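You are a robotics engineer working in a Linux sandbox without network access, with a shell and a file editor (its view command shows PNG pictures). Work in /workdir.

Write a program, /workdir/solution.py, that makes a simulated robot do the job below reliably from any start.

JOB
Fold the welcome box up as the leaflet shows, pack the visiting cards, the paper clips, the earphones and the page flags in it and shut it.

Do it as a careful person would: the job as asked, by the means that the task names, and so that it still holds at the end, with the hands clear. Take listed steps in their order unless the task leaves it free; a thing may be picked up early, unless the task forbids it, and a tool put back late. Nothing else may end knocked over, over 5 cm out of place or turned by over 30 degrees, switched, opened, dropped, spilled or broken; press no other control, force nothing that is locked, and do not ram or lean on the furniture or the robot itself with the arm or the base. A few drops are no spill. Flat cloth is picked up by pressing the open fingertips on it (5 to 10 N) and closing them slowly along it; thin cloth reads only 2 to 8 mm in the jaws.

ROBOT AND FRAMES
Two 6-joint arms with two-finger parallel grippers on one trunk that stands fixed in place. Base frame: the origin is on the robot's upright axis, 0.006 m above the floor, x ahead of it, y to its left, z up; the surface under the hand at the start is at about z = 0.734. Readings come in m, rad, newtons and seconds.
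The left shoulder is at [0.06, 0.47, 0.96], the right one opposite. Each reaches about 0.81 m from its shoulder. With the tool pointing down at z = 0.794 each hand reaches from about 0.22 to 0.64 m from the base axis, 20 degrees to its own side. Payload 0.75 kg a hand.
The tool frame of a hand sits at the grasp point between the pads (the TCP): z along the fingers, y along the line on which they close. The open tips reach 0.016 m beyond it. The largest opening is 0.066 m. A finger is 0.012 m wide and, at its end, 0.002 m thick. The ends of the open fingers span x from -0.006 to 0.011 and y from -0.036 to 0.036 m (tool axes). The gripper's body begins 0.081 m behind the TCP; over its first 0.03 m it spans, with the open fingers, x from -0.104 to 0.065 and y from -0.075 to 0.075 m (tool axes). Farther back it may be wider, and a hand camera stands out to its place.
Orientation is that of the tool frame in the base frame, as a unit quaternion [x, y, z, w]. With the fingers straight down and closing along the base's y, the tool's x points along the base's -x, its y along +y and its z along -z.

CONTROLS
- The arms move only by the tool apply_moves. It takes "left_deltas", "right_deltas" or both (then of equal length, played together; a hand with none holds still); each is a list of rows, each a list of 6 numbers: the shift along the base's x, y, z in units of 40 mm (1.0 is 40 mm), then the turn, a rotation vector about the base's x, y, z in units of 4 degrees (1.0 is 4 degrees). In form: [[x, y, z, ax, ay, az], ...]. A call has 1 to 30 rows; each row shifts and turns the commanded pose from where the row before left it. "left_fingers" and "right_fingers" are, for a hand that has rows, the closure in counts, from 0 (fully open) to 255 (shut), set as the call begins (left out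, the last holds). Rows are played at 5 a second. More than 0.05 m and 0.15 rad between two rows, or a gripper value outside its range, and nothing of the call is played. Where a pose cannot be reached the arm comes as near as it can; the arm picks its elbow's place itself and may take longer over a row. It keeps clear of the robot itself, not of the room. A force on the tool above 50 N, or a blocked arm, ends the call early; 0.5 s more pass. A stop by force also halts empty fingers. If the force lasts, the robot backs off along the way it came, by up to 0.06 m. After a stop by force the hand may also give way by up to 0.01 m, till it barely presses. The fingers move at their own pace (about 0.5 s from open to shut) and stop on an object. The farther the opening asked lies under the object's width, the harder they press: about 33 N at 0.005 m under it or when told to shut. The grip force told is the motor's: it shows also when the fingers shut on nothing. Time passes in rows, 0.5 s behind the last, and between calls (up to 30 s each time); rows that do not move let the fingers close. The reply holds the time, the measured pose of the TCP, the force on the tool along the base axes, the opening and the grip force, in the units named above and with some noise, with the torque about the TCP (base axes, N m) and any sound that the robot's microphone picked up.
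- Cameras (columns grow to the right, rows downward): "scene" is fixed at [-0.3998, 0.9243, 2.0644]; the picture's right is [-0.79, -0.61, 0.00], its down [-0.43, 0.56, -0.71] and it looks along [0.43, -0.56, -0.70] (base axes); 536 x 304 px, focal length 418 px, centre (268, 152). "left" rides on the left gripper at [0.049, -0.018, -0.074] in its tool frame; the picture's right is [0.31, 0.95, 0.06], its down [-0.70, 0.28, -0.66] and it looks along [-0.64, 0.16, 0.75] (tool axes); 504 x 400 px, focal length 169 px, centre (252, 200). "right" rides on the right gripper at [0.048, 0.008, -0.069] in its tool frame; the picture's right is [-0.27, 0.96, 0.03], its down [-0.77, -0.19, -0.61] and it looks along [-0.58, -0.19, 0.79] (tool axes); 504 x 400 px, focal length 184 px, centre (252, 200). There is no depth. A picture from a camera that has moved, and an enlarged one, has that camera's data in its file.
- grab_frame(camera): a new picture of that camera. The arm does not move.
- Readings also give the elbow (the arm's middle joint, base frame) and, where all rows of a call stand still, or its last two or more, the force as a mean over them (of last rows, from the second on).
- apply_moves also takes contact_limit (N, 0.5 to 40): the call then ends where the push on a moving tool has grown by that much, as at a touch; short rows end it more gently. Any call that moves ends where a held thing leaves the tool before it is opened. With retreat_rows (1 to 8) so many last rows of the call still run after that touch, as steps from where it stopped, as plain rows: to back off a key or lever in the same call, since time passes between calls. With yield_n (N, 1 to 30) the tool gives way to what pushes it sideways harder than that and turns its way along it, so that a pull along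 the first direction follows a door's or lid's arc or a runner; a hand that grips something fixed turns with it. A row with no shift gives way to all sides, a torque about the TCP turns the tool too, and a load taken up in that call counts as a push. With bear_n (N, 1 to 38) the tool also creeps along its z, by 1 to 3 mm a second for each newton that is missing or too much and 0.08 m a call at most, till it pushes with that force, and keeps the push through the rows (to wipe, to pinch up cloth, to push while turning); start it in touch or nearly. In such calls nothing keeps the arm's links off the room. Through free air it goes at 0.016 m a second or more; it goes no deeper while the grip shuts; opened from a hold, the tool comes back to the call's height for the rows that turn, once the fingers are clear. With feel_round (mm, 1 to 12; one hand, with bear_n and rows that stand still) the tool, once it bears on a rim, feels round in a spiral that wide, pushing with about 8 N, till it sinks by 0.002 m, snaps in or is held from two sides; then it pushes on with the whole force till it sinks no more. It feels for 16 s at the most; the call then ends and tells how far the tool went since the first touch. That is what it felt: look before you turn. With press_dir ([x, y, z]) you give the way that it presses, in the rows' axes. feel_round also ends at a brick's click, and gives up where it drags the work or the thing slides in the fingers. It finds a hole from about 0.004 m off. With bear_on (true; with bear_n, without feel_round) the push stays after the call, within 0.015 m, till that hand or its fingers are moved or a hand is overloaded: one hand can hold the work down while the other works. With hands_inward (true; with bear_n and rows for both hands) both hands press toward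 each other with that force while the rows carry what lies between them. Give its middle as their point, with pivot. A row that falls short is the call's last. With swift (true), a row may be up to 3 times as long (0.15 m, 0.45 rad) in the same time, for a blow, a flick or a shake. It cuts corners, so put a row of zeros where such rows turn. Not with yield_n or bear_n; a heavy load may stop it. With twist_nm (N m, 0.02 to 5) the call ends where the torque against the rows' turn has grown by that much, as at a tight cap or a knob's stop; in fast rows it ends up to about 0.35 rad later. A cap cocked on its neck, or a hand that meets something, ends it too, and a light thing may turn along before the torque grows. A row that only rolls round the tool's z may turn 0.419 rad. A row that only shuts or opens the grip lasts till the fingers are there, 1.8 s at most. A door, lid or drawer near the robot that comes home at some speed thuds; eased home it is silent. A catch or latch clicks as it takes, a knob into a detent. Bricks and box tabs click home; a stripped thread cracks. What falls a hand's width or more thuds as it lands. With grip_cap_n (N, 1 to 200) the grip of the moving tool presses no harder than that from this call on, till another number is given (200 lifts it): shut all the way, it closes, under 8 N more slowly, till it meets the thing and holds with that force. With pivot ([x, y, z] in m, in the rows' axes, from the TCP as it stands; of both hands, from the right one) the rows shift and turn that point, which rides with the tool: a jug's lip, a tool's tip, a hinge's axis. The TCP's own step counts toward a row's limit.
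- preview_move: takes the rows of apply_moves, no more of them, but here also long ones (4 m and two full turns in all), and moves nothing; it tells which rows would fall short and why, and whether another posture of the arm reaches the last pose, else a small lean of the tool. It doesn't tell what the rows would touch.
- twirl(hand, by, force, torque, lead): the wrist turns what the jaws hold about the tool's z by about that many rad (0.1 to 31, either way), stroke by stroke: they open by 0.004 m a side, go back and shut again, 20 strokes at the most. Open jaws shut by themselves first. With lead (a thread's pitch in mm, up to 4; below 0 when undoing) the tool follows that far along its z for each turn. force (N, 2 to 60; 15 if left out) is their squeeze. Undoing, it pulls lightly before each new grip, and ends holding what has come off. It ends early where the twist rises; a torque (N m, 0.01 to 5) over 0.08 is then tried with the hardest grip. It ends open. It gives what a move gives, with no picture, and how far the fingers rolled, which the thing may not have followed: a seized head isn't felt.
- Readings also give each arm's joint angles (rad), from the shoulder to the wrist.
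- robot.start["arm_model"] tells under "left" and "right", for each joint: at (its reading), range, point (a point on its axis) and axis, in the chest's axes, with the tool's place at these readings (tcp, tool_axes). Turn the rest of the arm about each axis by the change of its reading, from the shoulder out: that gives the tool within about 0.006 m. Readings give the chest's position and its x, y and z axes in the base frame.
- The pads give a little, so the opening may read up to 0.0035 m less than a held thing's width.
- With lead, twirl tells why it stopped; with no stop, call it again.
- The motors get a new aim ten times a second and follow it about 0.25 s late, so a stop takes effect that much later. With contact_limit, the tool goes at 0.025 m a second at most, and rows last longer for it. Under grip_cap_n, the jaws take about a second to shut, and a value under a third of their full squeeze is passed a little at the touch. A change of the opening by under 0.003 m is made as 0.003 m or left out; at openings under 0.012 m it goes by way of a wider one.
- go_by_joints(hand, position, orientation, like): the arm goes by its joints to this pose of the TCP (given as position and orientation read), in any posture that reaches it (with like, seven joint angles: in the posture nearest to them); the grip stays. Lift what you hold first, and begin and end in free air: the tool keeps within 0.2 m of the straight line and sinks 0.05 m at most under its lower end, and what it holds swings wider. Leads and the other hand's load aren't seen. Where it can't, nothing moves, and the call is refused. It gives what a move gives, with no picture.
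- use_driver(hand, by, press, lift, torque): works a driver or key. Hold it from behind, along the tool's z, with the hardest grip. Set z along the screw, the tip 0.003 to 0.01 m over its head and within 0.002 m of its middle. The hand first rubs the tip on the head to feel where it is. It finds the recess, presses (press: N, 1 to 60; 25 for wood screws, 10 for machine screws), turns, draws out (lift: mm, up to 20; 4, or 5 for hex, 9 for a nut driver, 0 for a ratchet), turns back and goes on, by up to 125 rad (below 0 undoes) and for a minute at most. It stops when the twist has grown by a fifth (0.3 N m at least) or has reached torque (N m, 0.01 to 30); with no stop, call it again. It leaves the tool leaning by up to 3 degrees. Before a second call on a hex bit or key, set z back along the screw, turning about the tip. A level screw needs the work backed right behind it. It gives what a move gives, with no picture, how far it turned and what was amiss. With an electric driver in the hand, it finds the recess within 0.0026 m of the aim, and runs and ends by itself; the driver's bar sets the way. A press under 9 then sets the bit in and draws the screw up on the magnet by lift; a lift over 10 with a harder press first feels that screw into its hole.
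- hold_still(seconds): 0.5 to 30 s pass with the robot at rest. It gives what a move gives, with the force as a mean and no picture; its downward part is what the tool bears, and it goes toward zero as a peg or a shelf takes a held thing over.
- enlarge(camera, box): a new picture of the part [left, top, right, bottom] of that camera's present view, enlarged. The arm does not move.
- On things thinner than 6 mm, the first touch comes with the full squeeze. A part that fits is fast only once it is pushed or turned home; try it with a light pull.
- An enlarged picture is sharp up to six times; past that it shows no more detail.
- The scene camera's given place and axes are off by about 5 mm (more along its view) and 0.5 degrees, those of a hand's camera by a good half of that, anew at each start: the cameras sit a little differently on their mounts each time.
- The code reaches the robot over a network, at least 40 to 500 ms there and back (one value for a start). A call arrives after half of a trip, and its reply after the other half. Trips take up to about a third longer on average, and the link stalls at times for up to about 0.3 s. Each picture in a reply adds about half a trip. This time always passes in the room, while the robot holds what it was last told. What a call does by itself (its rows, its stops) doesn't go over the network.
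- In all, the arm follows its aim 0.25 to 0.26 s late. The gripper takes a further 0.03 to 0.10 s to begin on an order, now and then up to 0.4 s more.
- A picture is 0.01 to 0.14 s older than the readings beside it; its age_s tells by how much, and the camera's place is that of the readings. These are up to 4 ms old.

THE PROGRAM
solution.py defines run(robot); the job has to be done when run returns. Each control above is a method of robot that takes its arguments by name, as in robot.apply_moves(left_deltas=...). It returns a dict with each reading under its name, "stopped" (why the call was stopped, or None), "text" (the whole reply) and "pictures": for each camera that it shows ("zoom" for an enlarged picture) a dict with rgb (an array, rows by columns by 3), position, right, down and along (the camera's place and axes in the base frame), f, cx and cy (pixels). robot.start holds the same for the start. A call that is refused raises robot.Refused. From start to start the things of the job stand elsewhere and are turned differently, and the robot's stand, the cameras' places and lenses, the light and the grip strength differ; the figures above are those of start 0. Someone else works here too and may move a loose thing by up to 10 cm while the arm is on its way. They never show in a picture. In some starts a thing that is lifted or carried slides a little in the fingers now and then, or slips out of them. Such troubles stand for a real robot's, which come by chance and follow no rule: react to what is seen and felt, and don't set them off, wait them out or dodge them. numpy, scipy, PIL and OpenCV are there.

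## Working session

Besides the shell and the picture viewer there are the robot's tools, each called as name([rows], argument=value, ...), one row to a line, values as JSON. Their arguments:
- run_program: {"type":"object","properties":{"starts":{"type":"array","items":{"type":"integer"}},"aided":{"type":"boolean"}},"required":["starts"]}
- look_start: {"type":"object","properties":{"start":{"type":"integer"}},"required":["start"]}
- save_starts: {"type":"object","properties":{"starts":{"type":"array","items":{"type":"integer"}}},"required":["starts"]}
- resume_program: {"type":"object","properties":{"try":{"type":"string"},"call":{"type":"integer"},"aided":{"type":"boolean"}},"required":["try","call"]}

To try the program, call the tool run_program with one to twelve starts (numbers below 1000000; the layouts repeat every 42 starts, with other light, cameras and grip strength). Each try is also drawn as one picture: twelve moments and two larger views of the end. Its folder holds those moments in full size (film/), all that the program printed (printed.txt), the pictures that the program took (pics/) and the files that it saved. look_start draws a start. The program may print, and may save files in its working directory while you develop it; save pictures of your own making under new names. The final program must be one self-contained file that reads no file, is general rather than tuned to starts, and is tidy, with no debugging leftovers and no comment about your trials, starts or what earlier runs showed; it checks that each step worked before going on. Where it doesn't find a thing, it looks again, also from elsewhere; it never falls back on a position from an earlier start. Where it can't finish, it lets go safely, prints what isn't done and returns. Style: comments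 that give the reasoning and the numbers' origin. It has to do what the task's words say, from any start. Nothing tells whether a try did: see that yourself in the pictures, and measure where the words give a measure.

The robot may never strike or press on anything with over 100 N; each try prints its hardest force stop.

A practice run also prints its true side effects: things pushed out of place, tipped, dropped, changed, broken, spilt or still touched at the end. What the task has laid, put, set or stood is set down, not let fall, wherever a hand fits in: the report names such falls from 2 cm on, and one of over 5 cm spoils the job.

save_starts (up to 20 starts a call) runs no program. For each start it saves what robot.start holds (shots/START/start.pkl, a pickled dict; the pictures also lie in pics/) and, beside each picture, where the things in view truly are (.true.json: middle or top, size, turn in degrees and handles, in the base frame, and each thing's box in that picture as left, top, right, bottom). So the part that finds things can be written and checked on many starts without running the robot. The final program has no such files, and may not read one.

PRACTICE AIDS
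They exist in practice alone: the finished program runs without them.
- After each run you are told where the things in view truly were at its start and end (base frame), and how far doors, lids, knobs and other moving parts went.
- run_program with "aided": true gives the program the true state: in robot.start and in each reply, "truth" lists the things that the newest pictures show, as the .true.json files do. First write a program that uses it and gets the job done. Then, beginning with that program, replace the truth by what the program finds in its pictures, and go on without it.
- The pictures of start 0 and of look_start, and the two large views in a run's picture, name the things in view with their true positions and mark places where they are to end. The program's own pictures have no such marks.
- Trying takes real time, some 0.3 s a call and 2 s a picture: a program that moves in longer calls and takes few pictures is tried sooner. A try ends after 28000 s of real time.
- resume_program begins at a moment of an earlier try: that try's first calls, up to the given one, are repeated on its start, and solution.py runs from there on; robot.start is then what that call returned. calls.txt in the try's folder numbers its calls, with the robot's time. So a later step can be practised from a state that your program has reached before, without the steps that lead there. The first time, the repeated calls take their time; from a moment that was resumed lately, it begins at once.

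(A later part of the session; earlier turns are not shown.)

```bash
cd /workdir && sed -n 1,400p src/d_fold.py
```

```text
# ======================================================================== folding
# All places are in the box's frame and follow from the creases in BLANK: the side walls stand at x = +-86.5,
# the front and back wall at y = -+81.5, and all are about 50 high. Ways through free air pass 30 mm or more
# over them. The hands lean toward their own sides, as far as it takes to keep their 150 mm wide rails apart.

# A panel as the hand meets it: a point under its hinge, the way from there to its free edge, and how far that is.
Leaf = namedtuple('Leaf', 'name hinge out length')
BACK_WALL = Leaf('back wall', 81.5 * EY, EY, 49.1)
LID_HINGE = np.array([0.0, 81.5, 50.6])       # with the back wall upright
WALL_GRIP = np.array([0.0, -78.0, 15.0])      # the fingertips when they hold the finished front wall
ROLL_X = 38.0       # the inner wall is rolled off-centre, which leaves room for the other hand on its top
# Where the back hand presses on the rolled wall. It leans so far toward the robot because the
# robot keeps its two hands apart by their readings, with some 40 mm to spare.
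RIDGE, RIDGE_HAND = np.array([-66.0, -76.0, 54.0]), tool(90, -30, 24)
LID_WORK_Y = -105.0     # with the tray slid this far, the back hand reaches behind the lid and the front hand onto it
FLAP_HAND = tool(270, 0, -45)       # the front hand at the flap


def low_corner(axes, across=0.0):
    """The corner of a fingertip (12 mm wide) that is nearest the table."""
    return TIPS[0] + (6.0 if axes[2, 0] < 0 else -6.0), across, TIPS[2]


def outer_tip(axes, leaf):
    """The low corner of the open finger that is farther from the hinge."""
    return low_corner(axes, WIDE / 2 * np.sign(axes[:, 1] @ leaf.out))


def sweep(arm, leaf, axes, tip, stations, step=5.0):
    """Takes the tip round a hinge; a station is (angle, radius, force toward the hinge, force onward)."""
    aims = []
    for angle, radius, inward, onward in stations:
        spoke, ahead = cos(angle) * leaf.out + sin(angle) * EZ, cos(angle) * EZ - sin(angle) * leaf.out
        aims.append(Aim(leaf.hinge + radius * spoke, axes, tip, onward * ahead - inward * spoke))
    arm.follow(aims, step)
    return ahead


def bearing(angle):
    """The direction that lies this far from upright toward the box's front."""
    return np.array([0.0, -sin(angle), cos(angle)])


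class Job:
    """The steps of the job. Each goes by the angles that were last seen, so it can be begun again.

    `back` is the arm at the lid's end of the blank, `front` the other one, and `home` the work place.
    """

    def __init__(self, rig):
        self.rig, self.eyes = rig, Eyes(rig)
        self.angles, self.packer = self.eyes.angles, Packer(rig, self.eyes)
        self.back = self.front = self.home = self.foothold = None

    # ---------------------------------------------------------------- what the steps share

    def end(self, arm):
        """The sign of y at this arm's end of the box."""
        return 1 if arm is self.back else -1

    def inspect(self, arm, *creases, y=120):
        """Looks down on the box with a free hand: it creeps under every push, and its creases spring back.

        A list among the creases names two in a row, which are measured together.
        """
        chains, end = [names if isinstance(names, list) else [names] for names in creases], self.end(arm)
        for higher in (0, 30, 60):      # the other hand may hide too much, so there are two places at three heights
            views = []
            for x in (-45, 30):
                arm.swing(tool(180, 0, (14 + higher / 6) * end), (x, (y + higher) * end, 170 + higher), opening=WIDE)
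                views.append(self.eyes.view(arm))
            seen = self.eyes.track(views, sum(chains, []))
            for names in chains:
                self.eyes.measure(views, names)
            if seen and self.rig.holder and norm((self.rig.holder.where() - self.foothold)[:2]) > 20:
                raise Trouble('the box has slid from under the holding hand')
            if seen:
                return views
        raise Trouble('the box is not to be seen')

    def hold(self, arm, y, lean, opening=WIDE, flipped=False, x=0.0, newtons=32):
        """Holds the card down at (x, y), with the hand leaning toward its own side, out of the other's way.

        Leaned by 50 degrees, or by 45 if `flipped`, it would rest on a camera instead of its fingertips.
        With a friction of 0.3 at both table and fingers, 32 N stand the other hand's hardest push.
        """
        if self.rig.holder:
            self.let_go(self.rig.holder, 0 if self.rig.holder is arm else 100)
        axes = tool(90 * self.end(arm) * (-1 if flipped else 1), 0, lean * self.end(arm))
        arm.swing(axes, (x, y, 100), low_corner(axes), opening=opening)
        arm.nudge(-91 * EZ)
        arm.settle()
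        if not arm.touch():
            raise Trouble('there is no card under the holding hand')
        arm.press(-newtons * EZ)
        self.keep_holding(arm)

    def keep_holding(self, arm):
        """From now on this arm answers the other's pushes, and every look checks that it is still in its place."""
        self.rig.holder, self.foothold = arm, arm.where()

    def let_go(self, arm, away=100):
        """Eases the hold, rises, and draws back by `away` toward its own side."""
        self.rig.holder = None
        arm.nudge(ZERO, 90 * EZ, 110 * EZ + away * self.end(arm) * EY, force=ZERO)

    def pry(self, arm, leaf, axes, least=9, push=15, lift=4, y=120):
        """Bends a flat panel up by `least` degrees or more, so that a fingertip fits under its edge.

        No tip slides under 3 mm card. But a pad pressed on the card's edge takes it along by friction,
        and a crease bent by 40 degrees keeps about 12.
        """
        tip = outer_tip(axes, leaf)
        # The tip has to land close by: it sticks on the table, and over a long slide it jumps the edge.
        for gap in until(lambda: self.angles[leaf.name] >= least, (3, 4.5, 2, 3, 6, 3), 'a panel would not come off the table'):
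            spot, before = leaf.hinge + (leaf.length + gap) * leaf.out, self.rig.frame
            arm.swing(axes, spot + 80 * EZ, tip, opening=WIDE)
            arm.nudge(-74 * EZ)
            arm.settle()
            # The blank may overhang the table, and then there is nothing to rest the tip on.
            rest = -4 * EZ if arm.touch(reach=4) else ZERO
            arm.go(axes, spot + max(arm.where()[2], -1.5) * EZ, tip=tip, force=rest)
            arm.nudge(-2 * leaf.out, force=rest - 7 * leaf.out)
            arm.give_way(leaf.out)
            if (spot - arm.where()) @ leaf.out < gap + 8:       # else the tip has gone over the edge
                arm.nudge(ZERO, force=rest / 2 - push * leaf.out)
                felt = leaf._replace(hinge=arm.where() - leaf.length * leaf.out)
                # A crease resists most at about 20 degrees and then gives, so the push eases off from there.
                sweep(arm, felt, axes, tip, [(10, leaf.length, push, lift), (28, leaf.length, push, lift + 1),
                                             (40, leaf.length, 0.8 * push, lift), (40, leaf.length, 0.8 * push, lift),
                                             (35, leaf.length + 8, 0, 0)], 4)
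            else:
                arm.go(axes, spot + 8 * leaf.out + 5 * EZ, tip=tip)
            arm.nudge(70 * EZ + 30 * self.end(arm) * EY)
            self.angles[leaf.name] = 20     # here and below, the expected angle is the first guess for the look
            self.inspect(arm, leaf.name, y=y)
            # If the box has slid, the push was too hard; otherwise the pad has slipped and needs more.
            push += -2 if norm(self.rig.frame.to_base(spot) - before.to_base(spot)) > 6 else 2

    def fold(self, arm, leaf, axes, over, y=120):
        """Folds a pried panel to `over` degrees and holds it there; the crease keeps 0.7 of what exceeds some 20."""
        # Pushing 10 mm inside the free edge, the tip does not slip off it when the box creeps.
        tip, edge, radius = outer_tip(axes, leaf), leaf.length, leaf.length - 10
        arm.swing(axes, leaf.hinge + (edge + 5) * leaf.out + 80 * EZ, tip, opening=WIDE)
        arm.nudge(-76 * EZ)
        arm.settle(1.2)
        # Only a low edge has to be wedged up with a push.
        wedge = np.interp(self.angles[leaf.name], (15, 30), (1, 0))
        sweep(arm, leaf, axes, tip, [(4, edge - 5, 3 * wedge, 0), (15, edge - 5, 5 * wedge, 3), (30, edge - 7, 4 * wedge, 4)], 4)
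        # Up to about 50 degrees the edge may cling to the pad, and an arm that trails far behind its aim bears down on it.
        for angle in (45, 60):
            ahead = sweep(arm, leaf, axes, tip, [(angle, radius, 0, 4)], 4)
            for push in until(lambda: arm.lag() @ ahead < 5, (7, 10, 13, 16, 19), 'a panel has jammed against the finger'):
                arm.nudge(ZERO, force=push * ahead)
        ahead = sweep(arm, leaf, axes, tip, [(angle, radius, 0, 3) for angle in [*np.arange(75, over - 5, 15), over]])
        arm.insist([ahead], 6, within=3)
        self.rig.wait(15)       # the crease goes on setting for about that long
        sweep(arm, leaf, axes, tip, [(over - 20, radius + 4, 0, 0), (min(over - 20, 110), edge, 0, 0), (80, edge + 8, 0, 0)], 10)
        arm.go(axes, leaf.hinge + 15 * leaf.out + 90 * EZ, tip=tip)
        self.angles[leaf.name] = 0.7 * (over - 18)
        self.inspect(arm, leaf.name, y=y)

    # ---------------------------------------------------------------- making ready

    def look(self):
        """Finds the blank, calibrates on it, and gives each arm the end that is nearer to it."""
        self.eyes.find_blank()
        self.eyes.calibrate()
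        frame = self.rig.frame
        self.back, self.front = self.rig.arms[::frame.hand]
        self.home = Frame([WORK_X, 0, frame.origin[2]], 0, frame.hand)

    def make_room(self):
        """Clears the parts of the table that the blank passes over on its way to the work place."""
        swept = [np.float32([frame.to_base(panel.outline)[:, :2] for frame in (self.rig.frame, self.home)])
                 for panel in BLANK.values()]
        self.packer.clear([cv2.convexHull(corners.reshape(-1, 2)) for corners in swept])

    def drag(self, within=8):
        """Slides the flat blank to the work place, with the corners of the fingertips in its two slots.

        Pressing on the card is not enough: it may cling to the table more than to the fingers.
        """
        rig, arm, slots = self.rig, self.front, np.array([0.0, -75.3, 1.0])

        def there():
            return norm(rig.frame.origin - self.home.origin) < within and abs(rig.frame.yaw) < 0.3 * within

        for _ in until(there, range(6), 'the blank could not be slid to the work place'):
            if rig.holder:
                self.let_go(rig.holder)
            self.eyes.park(self.back)
            start = rig.frame
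            shift, yaw = start.from_base(self.home.origin), -start.yaw * start.hand
            way = [start.moved(*part * shift[:2], part * yaw) for part in np.linspace(0, 1, 5)]
            axes = min((tool(heading, 0, lean) for heading in (90, 270) for lean in (-36, -25, 25)),
                       key=lambda axes: max(arm.strain(Aim(slots, axes), frame) for frame in way))
            arm.swing(axes, slots + 60 * EZ, low_corner(axes), opening=WIDE)
            arm.nudge(-53 * EZ)
            arm.settle(1.2)
            arm.touch()
            arm.press(-6 * EZ)
            arm.grip(12)      # squeezed hard from edge to edge, card may buckle
            if arm.opening > 54:        # the card between the slots is 59 mm wide
                held = arm.where()
                # 5 mm up, the fingertips are clear of the table.
                aims = [Aim(frame.to_base(held + 5 * EZ), frame.tool_to_base(axes), low_corner(axes)) for frame in way]
                with suppress(Trouble):     # if the blank slips out, the look afterwards shows where it lies
                    arm.follow(aims, 5, frame=Frame())
                rig.frame = min(way[::-1], key=lambda frame: norm(frame.to_base(held) - start.to_base(arm.where())))
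                arm.nudge(-4 * EZ)
            arm.release()
            arm.nudge(20 * EZ, 60 * EZ)
            self.inspect(arm, y=60)

    # ---------------------------------------------------------------- leaflet 2 and 3: sides and ears

    def fold_sides(self):
        """Pries both sides off the table and folds them in. They rest at about 77 degrees; 64 will do for the ears."""
        arm = self.back
        grips = [(Leaf(('side', side), np.array([86.5 * side, 55, 0]), side * EX, 49.3), tool(90, 10 * side, 23 + 13 * side))
                 for side in (-1, 1)]
        for least in until(lambda: min(self.angles[name] for name in SIDE_WALLS) > 64, (9, 14, 18), 'a side would not stay up'):
            self.drag(20)
            for leaf, axes in grips:
                if self.angles[leaf.name] < least:
                    # Prying pushes hard: unless it is held on the line of the push, the blank turns away.
                    self.hold(self.front, 50, 40, 0, x=-25 * leaf.out[0])
                    self.inspect(arm, y=190)
                    self.pry(arm, leaf, axes, least, y=190)
            self.hold(self.front, -52, 45, newtons=24)
            self.inspect(arm)
            for leaf, axes in grips:
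                if self.angles[leaf.name] < 74:
                    self.fold(arm, leaf, axes, 132)       # at 135 the ears meet the flat walls

    def fold_ear(self, arm, side, over):
        """Turns an ear in round its upright crease.

        Pushed at its top, the ear would lean the side wall in and jam on the table. So the flat inner face of
        one finger starts it low down, and the hand then turns so that the finger's edge takes it on.
        """
        end = self.end(arm)

        def axes(angle):
            return tool(end * (90 + side * np.clip(15 + angle / 2, 0, 45)), 10 * side * np.clip(1.5 - angle / 90, 0, 1),
                        end * (28 if side > 0 else 8 + angle / 10))

        def station(angle, radius, height, across=15):
            point = side * (90 - radius * sin(angle)), end * (78 + radius * cos(angle)), height
            return Aim(point, axes(angle), (3, across * side * end, 16))

        tip = 3, WIDE / 2 * side * end, 16
        arm.swing(axes(-30), (126 * side, 122 * end, 90), tip, opening=WIDE)
        arm.go(axes(-30), (124 * side, 122 * end, 35), (116 * side, 122 * end, 14), tip=tip)
        arm.settle()
        arm.follow([station(-5, 44, 13, WIDE / 2)], 8)
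        # The side wall leans out, so the ear rises as it comes in, and the finger has to rise with it.
        arm.follow([station(angle, 44 + angle / 22, 13 + angle / 12) for angle in [*range(20, over, 14), over]], 8, opening=30)
        self.rig.wait(12)
        arm.follow([station(over - 30, 48, 28), station(75, 46, 35), station(70, 44, 90)], 15)

    def hold_for_ears(self, arm):
        """The other hand holds the base down while this one folds the ears at its end."""
        if arm is self.front:
            self.hold(self.back, 30, 38, 0)
        elif self.angles['front wall'] < 20:
            self.hold(self.front, -52, 45, newtons=24)
        else:       # over the raised front wall the hand has to stand steeper
            self.hold(self.front, -25, 26, flipped=True)
        self.inspect(arm)

    def fold_ears(self):
        """Folds the ears till they rest within 9 degrees of square: one that stands out comes down on its wall and jams it."""
        for arm, kind in ((self.back, 'back ear'), (self.front, 'front ear')):
            for side in (-1, 1):
                for over in until(lambda: self.angles[kind, side] > 81, (140, 146, 150), 'an ear would not stay in'):
                    if self.rig.holder in (None, arm):
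                        self.hold_for_ears(arm)
                    self.fold_ear(arm, side, over)
                    self.angles[kind, side] = 0.7 * (over - 14)
                    self.inspect(arm, ('side', side), (kind, side))

    # ---------------------------------------------------------------- leaflet 4 and 5: the double front wall

    def push_wall_upright(self, y, push):
        """From under the inner wall, spreads the fingers till the lower one holds the front wall's outside at `y`.

        Pushed at the far end alone, the weak crease at the wall's top would bend instead of the one at its foot.
        """
        arm = self.front
        # The fingers open at once, so they do it in steps: else the upper one would jump the inner wall's edge.
        for point, lean, opening in (((-142, 60), 40, 16), ((-130, 67), 50, 33), ((-115, 72), 60, 50), ((-95, 76), 66, 50)):
            arm.go(tool(180, 0, -lean), (ROLL_X, *point), tip=(3, opening / 2, 16), force=2 * EY, step=5, opening=opening)
        arm.go(tool(180, 0, -66), (ROLL_X, y, 39), tip=(3, -25, 16), force=push * EY, step=4)
        arm.insist([EY], 13, within=2.5)

    def raise_front_wall(self):
        """Pries the blank's front end up, gets the fingers under it and creases the wall, which then rests at about 52 degrees."""
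        arm, axes = self.front, tool(180, 0, -30)
        for least in until(lambda: self.angles['front wall'] > 33, (9, 14, 18), 'the front wall would not come up'):
            if self.rig.holder is not self.back:
                self.hold(self.back, 30, 38, 0)
                self.inspect(arm)
            self.pry(arm, Leaf('wall top', -112 * EY, -EY, 72.3), tool(180, 0, -12), least, push=10, lift=2)
            arm.swing(axes, (ROLL_X, -205, 50), opening=0)
            arm.go(axes, (ROLL_X, -195, 3))
            arm.settle(1.5)
            walls = Leaf('front wall', np.array([ROLL_X, -81.6, 0.0]), -EY, 102.7)
            sweep(arm, walls, axes, TIPS, [(2, 98, 2, 0), (15, 96, 3, 2), (30, 91, 2, 2)])
            self.push_wall_upright(-81, 6)
            self.rig.wait(12)
            arm.nudge(-50 * EY, -90 * EY + 40 * EZ, force=ZERO, step=10)
            self.angles.update({'front wall': 52, 'wall top': 23, 'inner wall': 5})
            self.let_go(self.back, 40)
            self.inspect(arm, 'front wall')

    def pin_ears(self):
        """Lays one finger on each back ear; drawn together, the ears hold both sides upright and the box down."""
        arm, axes, flank = self.back, tool(90, 0, 58), (22.4, 0, -29)       # the fingers' edge, 45 mm from their tips
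        arm.swing(axes, (0, 80, 110), flank, opening=WIDE)
        arm.nudge(-44 * EZ)
        arm.settle()
        arm.go(axes, (0, 80, 49), tip=flank, force=(0, -1, -8), step=3)
        # Until the ears stand on the base, a hard push wedges them apart and they swing out.
        for opening in (60, 54, 49, 44, 38):
            arm.go(axes, (0, 75 + opening / 15, arm.where()[2] - 2), tip=flank, force=(0, -1, -12), step=3, opening=opening)
        # The ears turn on their creases, so only the table's friction keeps the box from sliding.
        arm.press((0, -1, -27))
        if not 32 < arm.where()[2] < 43:        # 38 with the sides upright
            raise Trouble('the fingers have missed the back ears')
        self.keep_holding(arm)

    def roll_inner_wall(self):
        """One finger holds the front wall up from outside while the other turns the inner wall over the ears."""
        arm, wall = self.front, 86
        ridge = np.array([ROLL_X, -81.6, CARD / 2]) + 49.3 * bearing(90 - wall)
        arm.go(tool(180, 0, -40), (ROLL_X, -185, 55))
        self.push_wall_upright(ridge[1] - 1, 3)
        # The bends of the two top creases, and a lean that keeps the outer finger below the wall's top.
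        for top, inner, lean in ((42, 13, 53), (60, 15, 38), (77, 15, 26), (90, 20, 20), (92, 38, 14), (92, 53, 8), (92, 64, 5)):
            ahead = bearing(-wall - top - inner)
            point = ridge + 6.5 * bearing(90 - wall - top) + 35 * bearing(90 - wall - top - inner) - 2 * ahead
            opening = (point[1] - ridge[1] + 2.5) / cos(lean)
            arm.go(tool(180, 0, -lean), point, tip=(3, opening / 2, 16), force=3 * ahead + 2 * EY, step=4, opening=opening)
            if not arm.insist([EY, EZ], 11, within=3) and norm(arm.lag()) > 16:
                raise Trouble('the inner wall has jammed')

    def pinch_walls(self):
        """Slides the fingers down over the rolled wall and pinches the inner wall against the outer one."""
        arm = self.front

        def tilt(angle, y, **options):
            arm.go(tool(180, 0, -angle), *[(ROLL_X, y, np.clip(arm.where()[2], 5, 12))] * 5, force=-3 * EZ, **options)

        for _ in range(6):
            for down in range(10, 28, 3):       # no harder than it takes to wedge the fingers down over both walls
                arm.go(tool(180, 0, -4), (ROLL_X, -73, np.clip(arm.where()[2] - 2, 8, 22)), force=-down * EZ, step=3, opening=23)
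                if arm.where()[2] < 10:
                    break
            tilt(-3, -74)
            tilt(-3, -76, opening=0)
            # Rocking shears the inner wall up, so that its tabs scrape on over the base. They are over
            # their slots once the jaws are as near as the three layers of card, and those lie about y = -78.4.
            for angle in (2, 6, 9, 2):
                tilt(angle, -78)
                if 6 < arm.opening < 9.5 and arm.where()[2] < 14:
                    arm.go(tool(180), arm.where(), force=-8 * EZ)
                    self.rig.frame = self.rig.frame.moved(0, arm.where()[1] + 78.4)
                    return
        raise Trouble('the tabs did not get over their slots')

    def tabs_are_in(self):
        """Each of the two tabs clicks as it enters its slot, where no camera sees it."""
        return self.rig.sounds.count('click') >= 2

    def bear_on_wall(self, newtons):
        """The back hand presses on the wall's top with the middle of its fingertips' 12 mm edge, square to that edge."""
        arm, axes, ridge = self.back, RIDGE_HAND, RIDGE

        def seated():
            _, y, z = arm.where()       # the wall is 52 mm high; a tip that has slid off sinks by 10 mm or more
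            return abs(y - ridge[1]) < 5 and 45 < z < 60

        for _ in range(5):
            if not seated():
                arm.nudge(ZERO, max(72 - arm.where()[2], 0) * EZ, force=ZERO)
                arm.go(axes, ridge + 20 * EZ, ridge + 12 * EZ, step=8)
                arm.settle(1.2)
                arm.go(axes, ridge - 6 * EZ, step=3)       # so far out, the tip trails its aim by that much
            arm.press(-newtons * bearing(-18))
            if seated():
                return
        raise Trouble('the fingertips keep sliding off the front wall')

    def press_tabs(self):
        """The pinch takes the tabs half a mm past their slots; as it opens, they spring back and are pressed in."""
        self.let_go(self.back, 0)
```

```bash
cd /workdir && sed -n 400,744p src/d_fold.py
```

```text
        self.let_go(self.back, 0)
        way = [RIDGE + (-10, 106, 46), RIDGE + (-10, 46, 30), RIDGE + 20 * EZ]
        self.back.swing(RIDGE_HAND, way[0], opening=0)
        self.back.go(RIDGE_HAND, *way, step=15)
        # Too light a push lets the tabs pass over their slots, and too hard a one holds them fast on the base.
        for newtons in (18, 24, 14, 28, 22, 32):
            self.bear_on_wall(newtons)
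            if not self.tabs_are_in():
                self.front.nudge(*[ZERO] * 5, opening=0, grip_cap_n=15)
            self.front.press(ZERO)      # else the hand would strike the base as it opens
            self.front.nudge(*[ZERO] * 5, opening=15, grip_cap_n=200)
            if self.tabs_are_in():
                break
        self.bear_on_wall(36)       # a tab clicks as it enters; this pushes it home, well short of the robot's 50 N stop
        self.rig.wait(25)       # tight tabs creep in, by a tenth of a mm a second
        self.back.go(RIDGE_HAND, self.back.aim().point, *way[::-1], step=15)

    def roll_and_press(self):
        """With the sides held upright by the back ears, rolls the inner wall over the front ears and presses its tabs in."""
        self.front.swing(tool(180, 0, -14), (0, -200, 170))
        self.inspect(self.back, *BACK_EARS)
        self.fold_ears()
        if self.rig.holder:
            self.let_go(self.front, 150)
        self.pin_ears()
        resting = {name: self.angles[name] for name in SIDE_WALLS}
        self.angles.update(dict.fromkeys(SIDE_WALLS, 90))
        self.inspect(self.front)
        self.angles.update(resting)
        self.front.swing(tool(180, 0, -40), (ROLL_X, -195, 110), opening=0)
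        self.angles.update(dict.fromkeys(FRONT_WALLS, 45))       # as they would rest if let go
        self.rig.sounds.clear()
        try:
            self.roll_inner_wall()
            self.pinch_walls()
            self.press_tabs()
        finally:
            if self.tabs_are_in():
                self.angles.update(dict.fromkeys(FRONT_WALLS + SIDE_WALLS + FRONT_EARS, 90))
            self.release_wall(WIDE)     # a wall that springs out would wedge itself between narrower fingers
        if not self.tabs_are_in():
            raise Trouble('the tabs have not clicked into their slots')

    def lock_front_wall(self):
        """Locks the double wall, unless its tabs are in already: rolling a locked wall would only shove the box about."""
        if not self.tabs_are_in():
            self.roll_and_press()
        self.eyes.park(self.back)
        self.inspect(self.front, y=60)

    # ---------------------------------------------------------------- leaflet 6 and 7: back wall, wings and flap

    def grip_wall(self, y):
        """The front hand takes the tray by its double wall and slides it to `y` from the work place."""
        arm, axes = self.front, tool(180, -8)
        arm.swing(axes, WALL_GRIP + 95 * EZ, opening=36)
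        arm.nudge(-50 * EZ)
        arm.settle()
        arm.go(axes, WALL_GRIP, step=10)
        arm.nudge(*[ZERO] * 4, opening=3)
        if not 6 < arm.opening < 12:      # the wall is 9.5 mm thick
            raise Trouble('the hand missed the front wall')
        self.rig.frame = self.home.moved(0, y)
        arm.go(axes, WALL_GRIP, step=10)

    def release_wall(self, opening=36):
        """The front hand opens and rises off the wall."""
        self.rig.holder = None
        self.front.nudge(ZERO, ZERO, force=ZERO, opening=opening)
        self.front.nudge(100 * EZ)

    def tuck_ears(self):
        """Bends the back ears fully in: the back wall jams under any that stands out."""
        arm = self.back
        self.grip_wall(LID_WORK_Y)
        self.inspect(arm, *BACK_EARS)
        for side in (1, -1):
            def station(angle, height=28):
                return side * (88 - 46 * sin(angle)), 78 + 46 * cos(angle), height

            axes, self.angles['back ear', side] = tool(90, 0, 32 + 4 * side), self.angles['back ear', side] - 4
            for over in until(lambda: self.angles['back ear', side] > 82, (140, 146, 150), 'an ear would not stay in'):
                arm.swing(axes, station(35, 110), opening=0)
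                arm.go(axes, station(35))
                arm.settle()
                arm.go(axes, *map(station, (55, 75, 90, 105, 120, 130, over)), step=6)
                self.rig.wait(12)
                arm.go(axes, *map(station, (110, 80, 55)), station(55, 110), step=12)
                self.angles['back ear', side] = 90
                self.inspect(arm, ('back ear', side))

    def lift_lid(self):
        """The front hand rocks the gripped tray forward, so that the other gets its fingers under the lid."""
        arm, axes, edge = self.back, tool(180, 0, 70), -83.0 * EY

        def rocked(tilt):
            return Aim(edge + turn(EX, tilt) @ (WALL_GRIP - edge), turn(EX, tilt) @ tool(180, -8))

        arm.swing(axes, (0, 350, 150), opening=0)
        arm.go(axes, (0, 345, 95))
        self.front.follow([rocked(tilt) for tilt in (10, 20, 28)], 5)       # that lifts the flap's edge by 190 mm
        arm.go(axes, (0, 330, 62), (0, 258, 62), step=12)
        self.front.follow([rocked(tilt) for tilt in (20, 10, 0)], 5)
        self.release_wall()

    def get_behind_lid(self):
        """From under the lid's end, lifts the lid so steeply that the hand's rail passes behind it."""
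        upper = 2, 30, 16
        self.back.go(tool(180, 0, 70), (0, 205, 100), step=8)
        self.back.go(tool(180, 0, 70), (0, 175, 100), step=8)
        self.back.go(tool(180, 0, 70), (0, 160, 120), (0, 135, 85), tip=upper, step=6, opening=60)
        self.back.go(tool(180, 0, 60), (0, 130, 70), tip=upper, step=6)

    def raise_back_wall(self, gripped=False):
        """Gets the back hand behind the wall and pushes it upright against the ears; it then rests at about 40 degrees."""
        arm, axes, wall, tip = self.back, tool(180, 0, 41), BACK_WALL, (2, 1, 16)
        for push in until(lambda: self.angles['back wall'] > 25, (13, 17, 21), 'the back wall would not come up'):
            if not gripped:
                self.grip_wall(LID_WORK_Y)
            gripped = False
            self.lift_lid()
            self.hold(self.front, -18, 26, flipped=True)
            self.get_behind_lid()
            arm.follow([Aim((0, 138, 28), tool(180, 0, 46), tip), Aim((0, 138, 6), axes, tip)], 6, opening=0)
            arm.settle()
            arm.go(axes, (0, 138, 2), tip=tip)
            # Of the two creases in a row, the one that gives first takes the whole bend. If that was the
            # lid's, the wall still lies flat and has to be pried up by its edge.
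            arm.go(axes, (0, 120, 2), tip=tip, step=2)
            if arm.where()[1] > 127:
                arm.press(-push * wall.out)
                arm.give_way(wall.out)
                felt = wall._replace(hinge=arm.where() - wall.length * wall.out)
                sweep(arm, felt, axes, tip, [(angle, wall.length, push * (1 - angle / 150), 5) for angle in range(10, 71, 15)], 4)
            sweep(arm, wall, axes, tip, [(60, 42, 0, 1), (83, 38, 0, 4)], 4)
            self.rig.wait(8)
            sweep(arm, wall, tool(180, 0, 55), tip, [(70, 52, 0, 0), (35, 65, 0, 0), (25, 260, 0, 0)], 15)
            self.let_go(self.front, 0)
            self.angles.update({'back wall': 45, 'lid': 10})
            self.inspect(self.front, ['back wall', 'lid'], y=30)

    def fold_back_wall(self):
        self.tuck_ears()
        self.raise_back_wall(gripped=True)

    def lay_lid(self):
        """Lays the creased back wall and the lid down again: only on the table can the lid's panels be creased."""
        arm, axes = self.back, tool(90, 0, 8)
        self.hold(self.front, -18, 26, flipped=True)
        arm.swing(axes, (-112, 290, 210), opening=0)
        # The fingers come in beside the lid and push it back, and then get onto the back wall.
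        arm.go(axes, (-112, 100, 210), (-105, 100, 160), (-100, 150, 155), (-95, 190, 130),
               (-60, 220, 100), (0, 165, 65), (0, 112, 45), step=15)
        sweep(arm, BACK_WALL, axes, TIPS, [(angle, 43, 0, -4) for angle in (45, 30, 15, 5)], 4)
        arm.press(-10 * EZ)
        self.rig.wait(10)
        arm.go(axes, (0, 135, 20), (0, 250, 120), step=15)
        self.angles.update({'back wall': 0, 'lid': 0})
        self.inspect(arm, y=350)

    def fold_lid_panels(self):
        """Creases the wings and the flap, with the lid held flat on the table."""
        arm = self.back
        if self.angles['back wall'] + self.angles['lid'] > 10:
            self.lay_lid()
        # Wings that rest square pass inside the side walls; the flap has to rest at about 70 degrees,
        # because it is its spring against the front wall that keeps the lid shut. Each panel is
        # listed with the hand's axes, the bend that leaves it so, and the least that will do.
        panels = [(Leaf(('wing', side), np.array([82.0 * side, 248, 0]), side * EX, 41.3),
                   tool(270, 10 * side, 18 + 6 * side), 151, 80) for side in (1, -1)]
        panels.append((Leaf('flap', 283.5 * EY, EY, 42), tool(180, 0, 14), 118, 58))

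        def unfolded():
            return [(leaf, axes, over, least) for leaf, axes, over, least in panels if self.angles[leaf.name] < least]

        for more in until(lambda: not unfolded(), (0, 5, 9, 9), 'a panel of the lid would not stay up'):
            for wing, axes, *_ in panels[:2]:
                if self.angles[wing.name] < 9 + more:
                    self.hold(self.front, 186, 38, 0, flipped=True, x=-25 * wing.out[0])
                    self.inspect(arm, y=350)
                    in_line_with_hold = wing._replace(hinge=wing.hinge - 52 * EY)
                    self.pry(arm, in_line_with_hold, axes, 9 + more, y=350)
            self.hold(self.front, 156, 30, flipped=True)
            self.inspect(arm, y=310)
            for leaf, axes, over, least in unfolded():
                self.pry(arm, leaf, axes, 9 + more, y=310)
                self.fold(arm, leaf, axes, over + more * (self.angles[leaf.name] > least - 15), y=310)
        self.let_go(self.front, 0)

    def stand_lid_up(self):
        """Raises the back wall again and slides the tray back to where both hands reach into it."""
        self.raise_back_wall()
        self.eyes.park(self.back)
        self.grip_wall(0)
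        self.release_wall()
        self.inspect(self.front, ['back wall', 'lid'], y=60)

    # ---------------------------------------------------------------- packing

    def pack(self):
        """Puts the packs in one by one and looks into the box after each; six moves are needed, the rest are spare."""
        packer = self.packer
        packer.slots = packer.slots or packer.arrange()
        for _ in until(lambda: packer.take_stock(self.inspect(self.front, y=30)), range(14), 'not all four packs lie in the box'):
            in_the_way = [slot for slot in packer.slots[:2] if packer.empty[0].end < 0 and slot not in packer.pushed]
            if in_the_way:
                packer.push_back(self.front, in_the_way[0])
            else:
                packer.put_in(packer.empty[0])

    # ---------------------------------------------------------------- leaflet 8: shutting

    def tip_lid(self, *angles):
        """The lower finger holds the back wall upright while the upper one tips the lid forward."""
        lower = np.array([0, 83.0, 38.0])
        for angle in angles:
            span = LID_HINGE + turn(EX, angle) @ [0, CARD / 2, 48] - lower
            axes = tool(180, 0, np.degrees(np.arctan2(span[2], -span[1])))
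            self.back.go(axes, lower, tip=(2, norm(span) / 2, 16), force=(0, -7, -3), step=4, opening=norm(span))

    def brace(self):
        """Sets the front hand against the front wall, so that the other cannot push the box away."""
        arm = self.front
        arm.swing(FLAP_HAND, (0, -135, 100), FOREMOST, opening=WIDE)
        arm.go(FLAP_HAND, (0, -125, 40), (0, -95, 30), tip=FOREMOST)
        arm.settle()
        arm.go(FLAP_HAND, (0, -83.5, 30), tip=FOREMOST, step=3)
        self.keep_holding(arm)

    def sight_lid(self, flap):
        """The front hand backs off and looks at the lid from the front; gives its angle from upright.

        The camera is then about level with the box's top. From any higher, a lid that is ajar
        has the same silhouette as one that is shut.
        """
        self.front.go(FLAP_HAND, (0, -115, self.front.where()[2]), (0, -110, 35), tip=FOREMOST, step=8)
        view, tilts = self.eyes.view(self.front), np.arange(50.0, 92.0)
        # The flap lies in shade, and the arm behind it is dark too: so what is dark but not brown counts against it.
        card = view.card(darkest=-2.0) - 0.3
        rims = (folded({**self.angles, 'back wall': 89, 'lid': angle + 1, 'flap': flap}, RIM_MARKS) for angle in tilts)
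        return tilts[np.argmax([(card * silhouette(view, self.rig.frame.to_base(rim))).sum() for rim in rims])]

    def tuck_flap(self, angle):
        """With the lid tipped to `angle`, pushes the flap in and leads it down; tells whether it is behind the front wall."""
        back, front = self.back, self.front
        self.tip_lid(30, 42, 54, angle)
        self.rig.holder = None
        back.press((0, -1, -3))
        front.nudge(-15 * EY, force=ZERO, step=2)
        # The flap's edge passes the wall's top with the lid at 75 degrees; 3 either way allow for the error of the sighting.
        lid = self.sight_lid(self.angles['flap'])
        if lid <= 72:
            # Pushed straight toward the lid's hinge, the flap bends and the lid stays where it is.
            line = unit(153 * bearing(lid) + 22 * bearing(lid + self.angles['flap']))
            front.go(FLAP_HAND, (0, -120, 100), LID_HINGE + 185 * line, tip=FOREMOST, step=15)
            front.settle()
            # The wall's inside is 155 mm from the hinge; the finger trails its aim by 4 mm, and the back wall gives by 2.
            front.go(FLAP_HAND, LID_HINGE + 144 * line, tip=FOREMOST, step=4)
            held = back.aim()
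            self.rig.follow({front: [Aim(point, FLAP_HAND, FOREMOST, np.array([0, 2, -2])) for point in ((0, -61, 77), (0, -67, 64))],
                             back: [held._replace(axes=turn(EX, part * (81 - lid)) @ held.axes) for part in (0.5, 1)]}, 3, {back: 54})
            front.nudge(-25 * EY, force=ZERO, step=8)
            lid = self.sight_lid(94)
        return lid >= 78

    def shut(self):
        """The back hand brings the lid down while the front hand tucks the flap in; then both let go and look."""
        back, front = self.back, self.front
        for _ in range(3):
            self.brace()
            back.swing(tool(180, 0, 70), (0, 320, 150), opening=0)
            back.go(tool(180, 0, 70), (0, 310, 75), (0, 250, 70), step=12)
            self.get_behind_lid()
            back.go(tool(180, 0, 60), (0, 125, 38), tip=(2, 30, 16), step=6)
            back.settle()
            for angle in (60, 56, 62, 52):
                if self.tuck_flap(angle):
                    # The front hand comes round the lid's edge and presses the lid home, 20 mm behind it.
                    front.go(FLAP_HAND, (0, -110, 100), (0, -85, 115), (0, -53, 110), tip=FOREMOST, step=15)
                    front.go(FLAP_HAND, (0, -53, 58), tip=FOREMOST, step=3)
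                    front.insist([EZ], 10)
                    self.rig.wait(20)
                    break
                self.brace()
            self.rig.holder = None
            back.nudge(ZERO, 20 * EY + 20 * EZ, 230 * EY + 70 * EZ, force=ZERO, step=8)
            self.let_go(front)
            self.eyes.park(back)
            self.rig.wait(20)       # the flap holds the lid by friction alone, so give it time to creep
            if self.sight_lid(90) >= 86:        # beyond 87 degrees, the lid's edge no longer shows against the room
                return
            self.angles.update({'back wall': 88, 'lid': 80})
            self.inspect(front, ['back wall', 'lid'], y=60)
        raise Trouble('the lid would not stay shut')

    # ---------------------------------------------------------------- the whole job

    def stand_clear(self):
        """Both hands ease off, set down what they hold, rise and go aside; the upper one goes first."""
        self.rig.holder, left = None, sorted(self.rig.arms, key=lambda arm: -arm.where()[2])
        for _ in range(2):      # one hand may have been in the other's way
            for arm in left[:]:
                try:
                    arm.aim_here()
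                    if arm.laden:
                        arm.touch(reach=arm.where()[2])
                    arm.release(arm.opening + 12)
                    arm.nudge(max(130 - arm.where()[2], 0) * EZ, step=10)
                    self.eyes.park(arm)
                    arm.settle(4)
                    left.remove(arm)
                except Trouble as trouble:
                    print('While standing clear:', trouble)

    def attempt(self, step):
        """Does a step, three times at most, standing clear and looking anew after any trouble; tells whether it worked."""
        for again in range(3):
            try:
                if again and self.front:
                    self.inspect(self.front, y=60)
                step()
                return True
            except Exception as trouble:        # whatever has gone wrong, the hands must not be left pressing
                print('Trouble:', trouble)
                self.stand_clear()
        return False

    def do(self):
        """Goes through the steps for as long as they work, and ends with both hands clear."""
        steps = [('find the blank', self.look),
                 ('make room for it', self.make_room),
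                 ('slide it to the work place', self.drag),
                 ('fold the sides up', self.fold_sides),
                 ('fold the ears in', self.fold_ears),
                 ('fold the front wall up', self.raise_front_wall),
                 ('lock its tabs', self.lock_front_wall),
                 ('fold the back wall up', self.fold_back_wall),
                 ("fold the lid's wings and flap", self.fold_lid_panels),
                 ('stand the lid up', self.stand_lid_up),
                 ('pack the four things', self.pack),
                 ('shut the lid', self.shut)]
        while steps and self.attempt(steps[0][1]):
            steps.pop(0)
        self.stand_clear()
        print('Not done: ' + '; '.join(name for name, _ in steps) if steps else 'The box is folded, packed and shut.')
```

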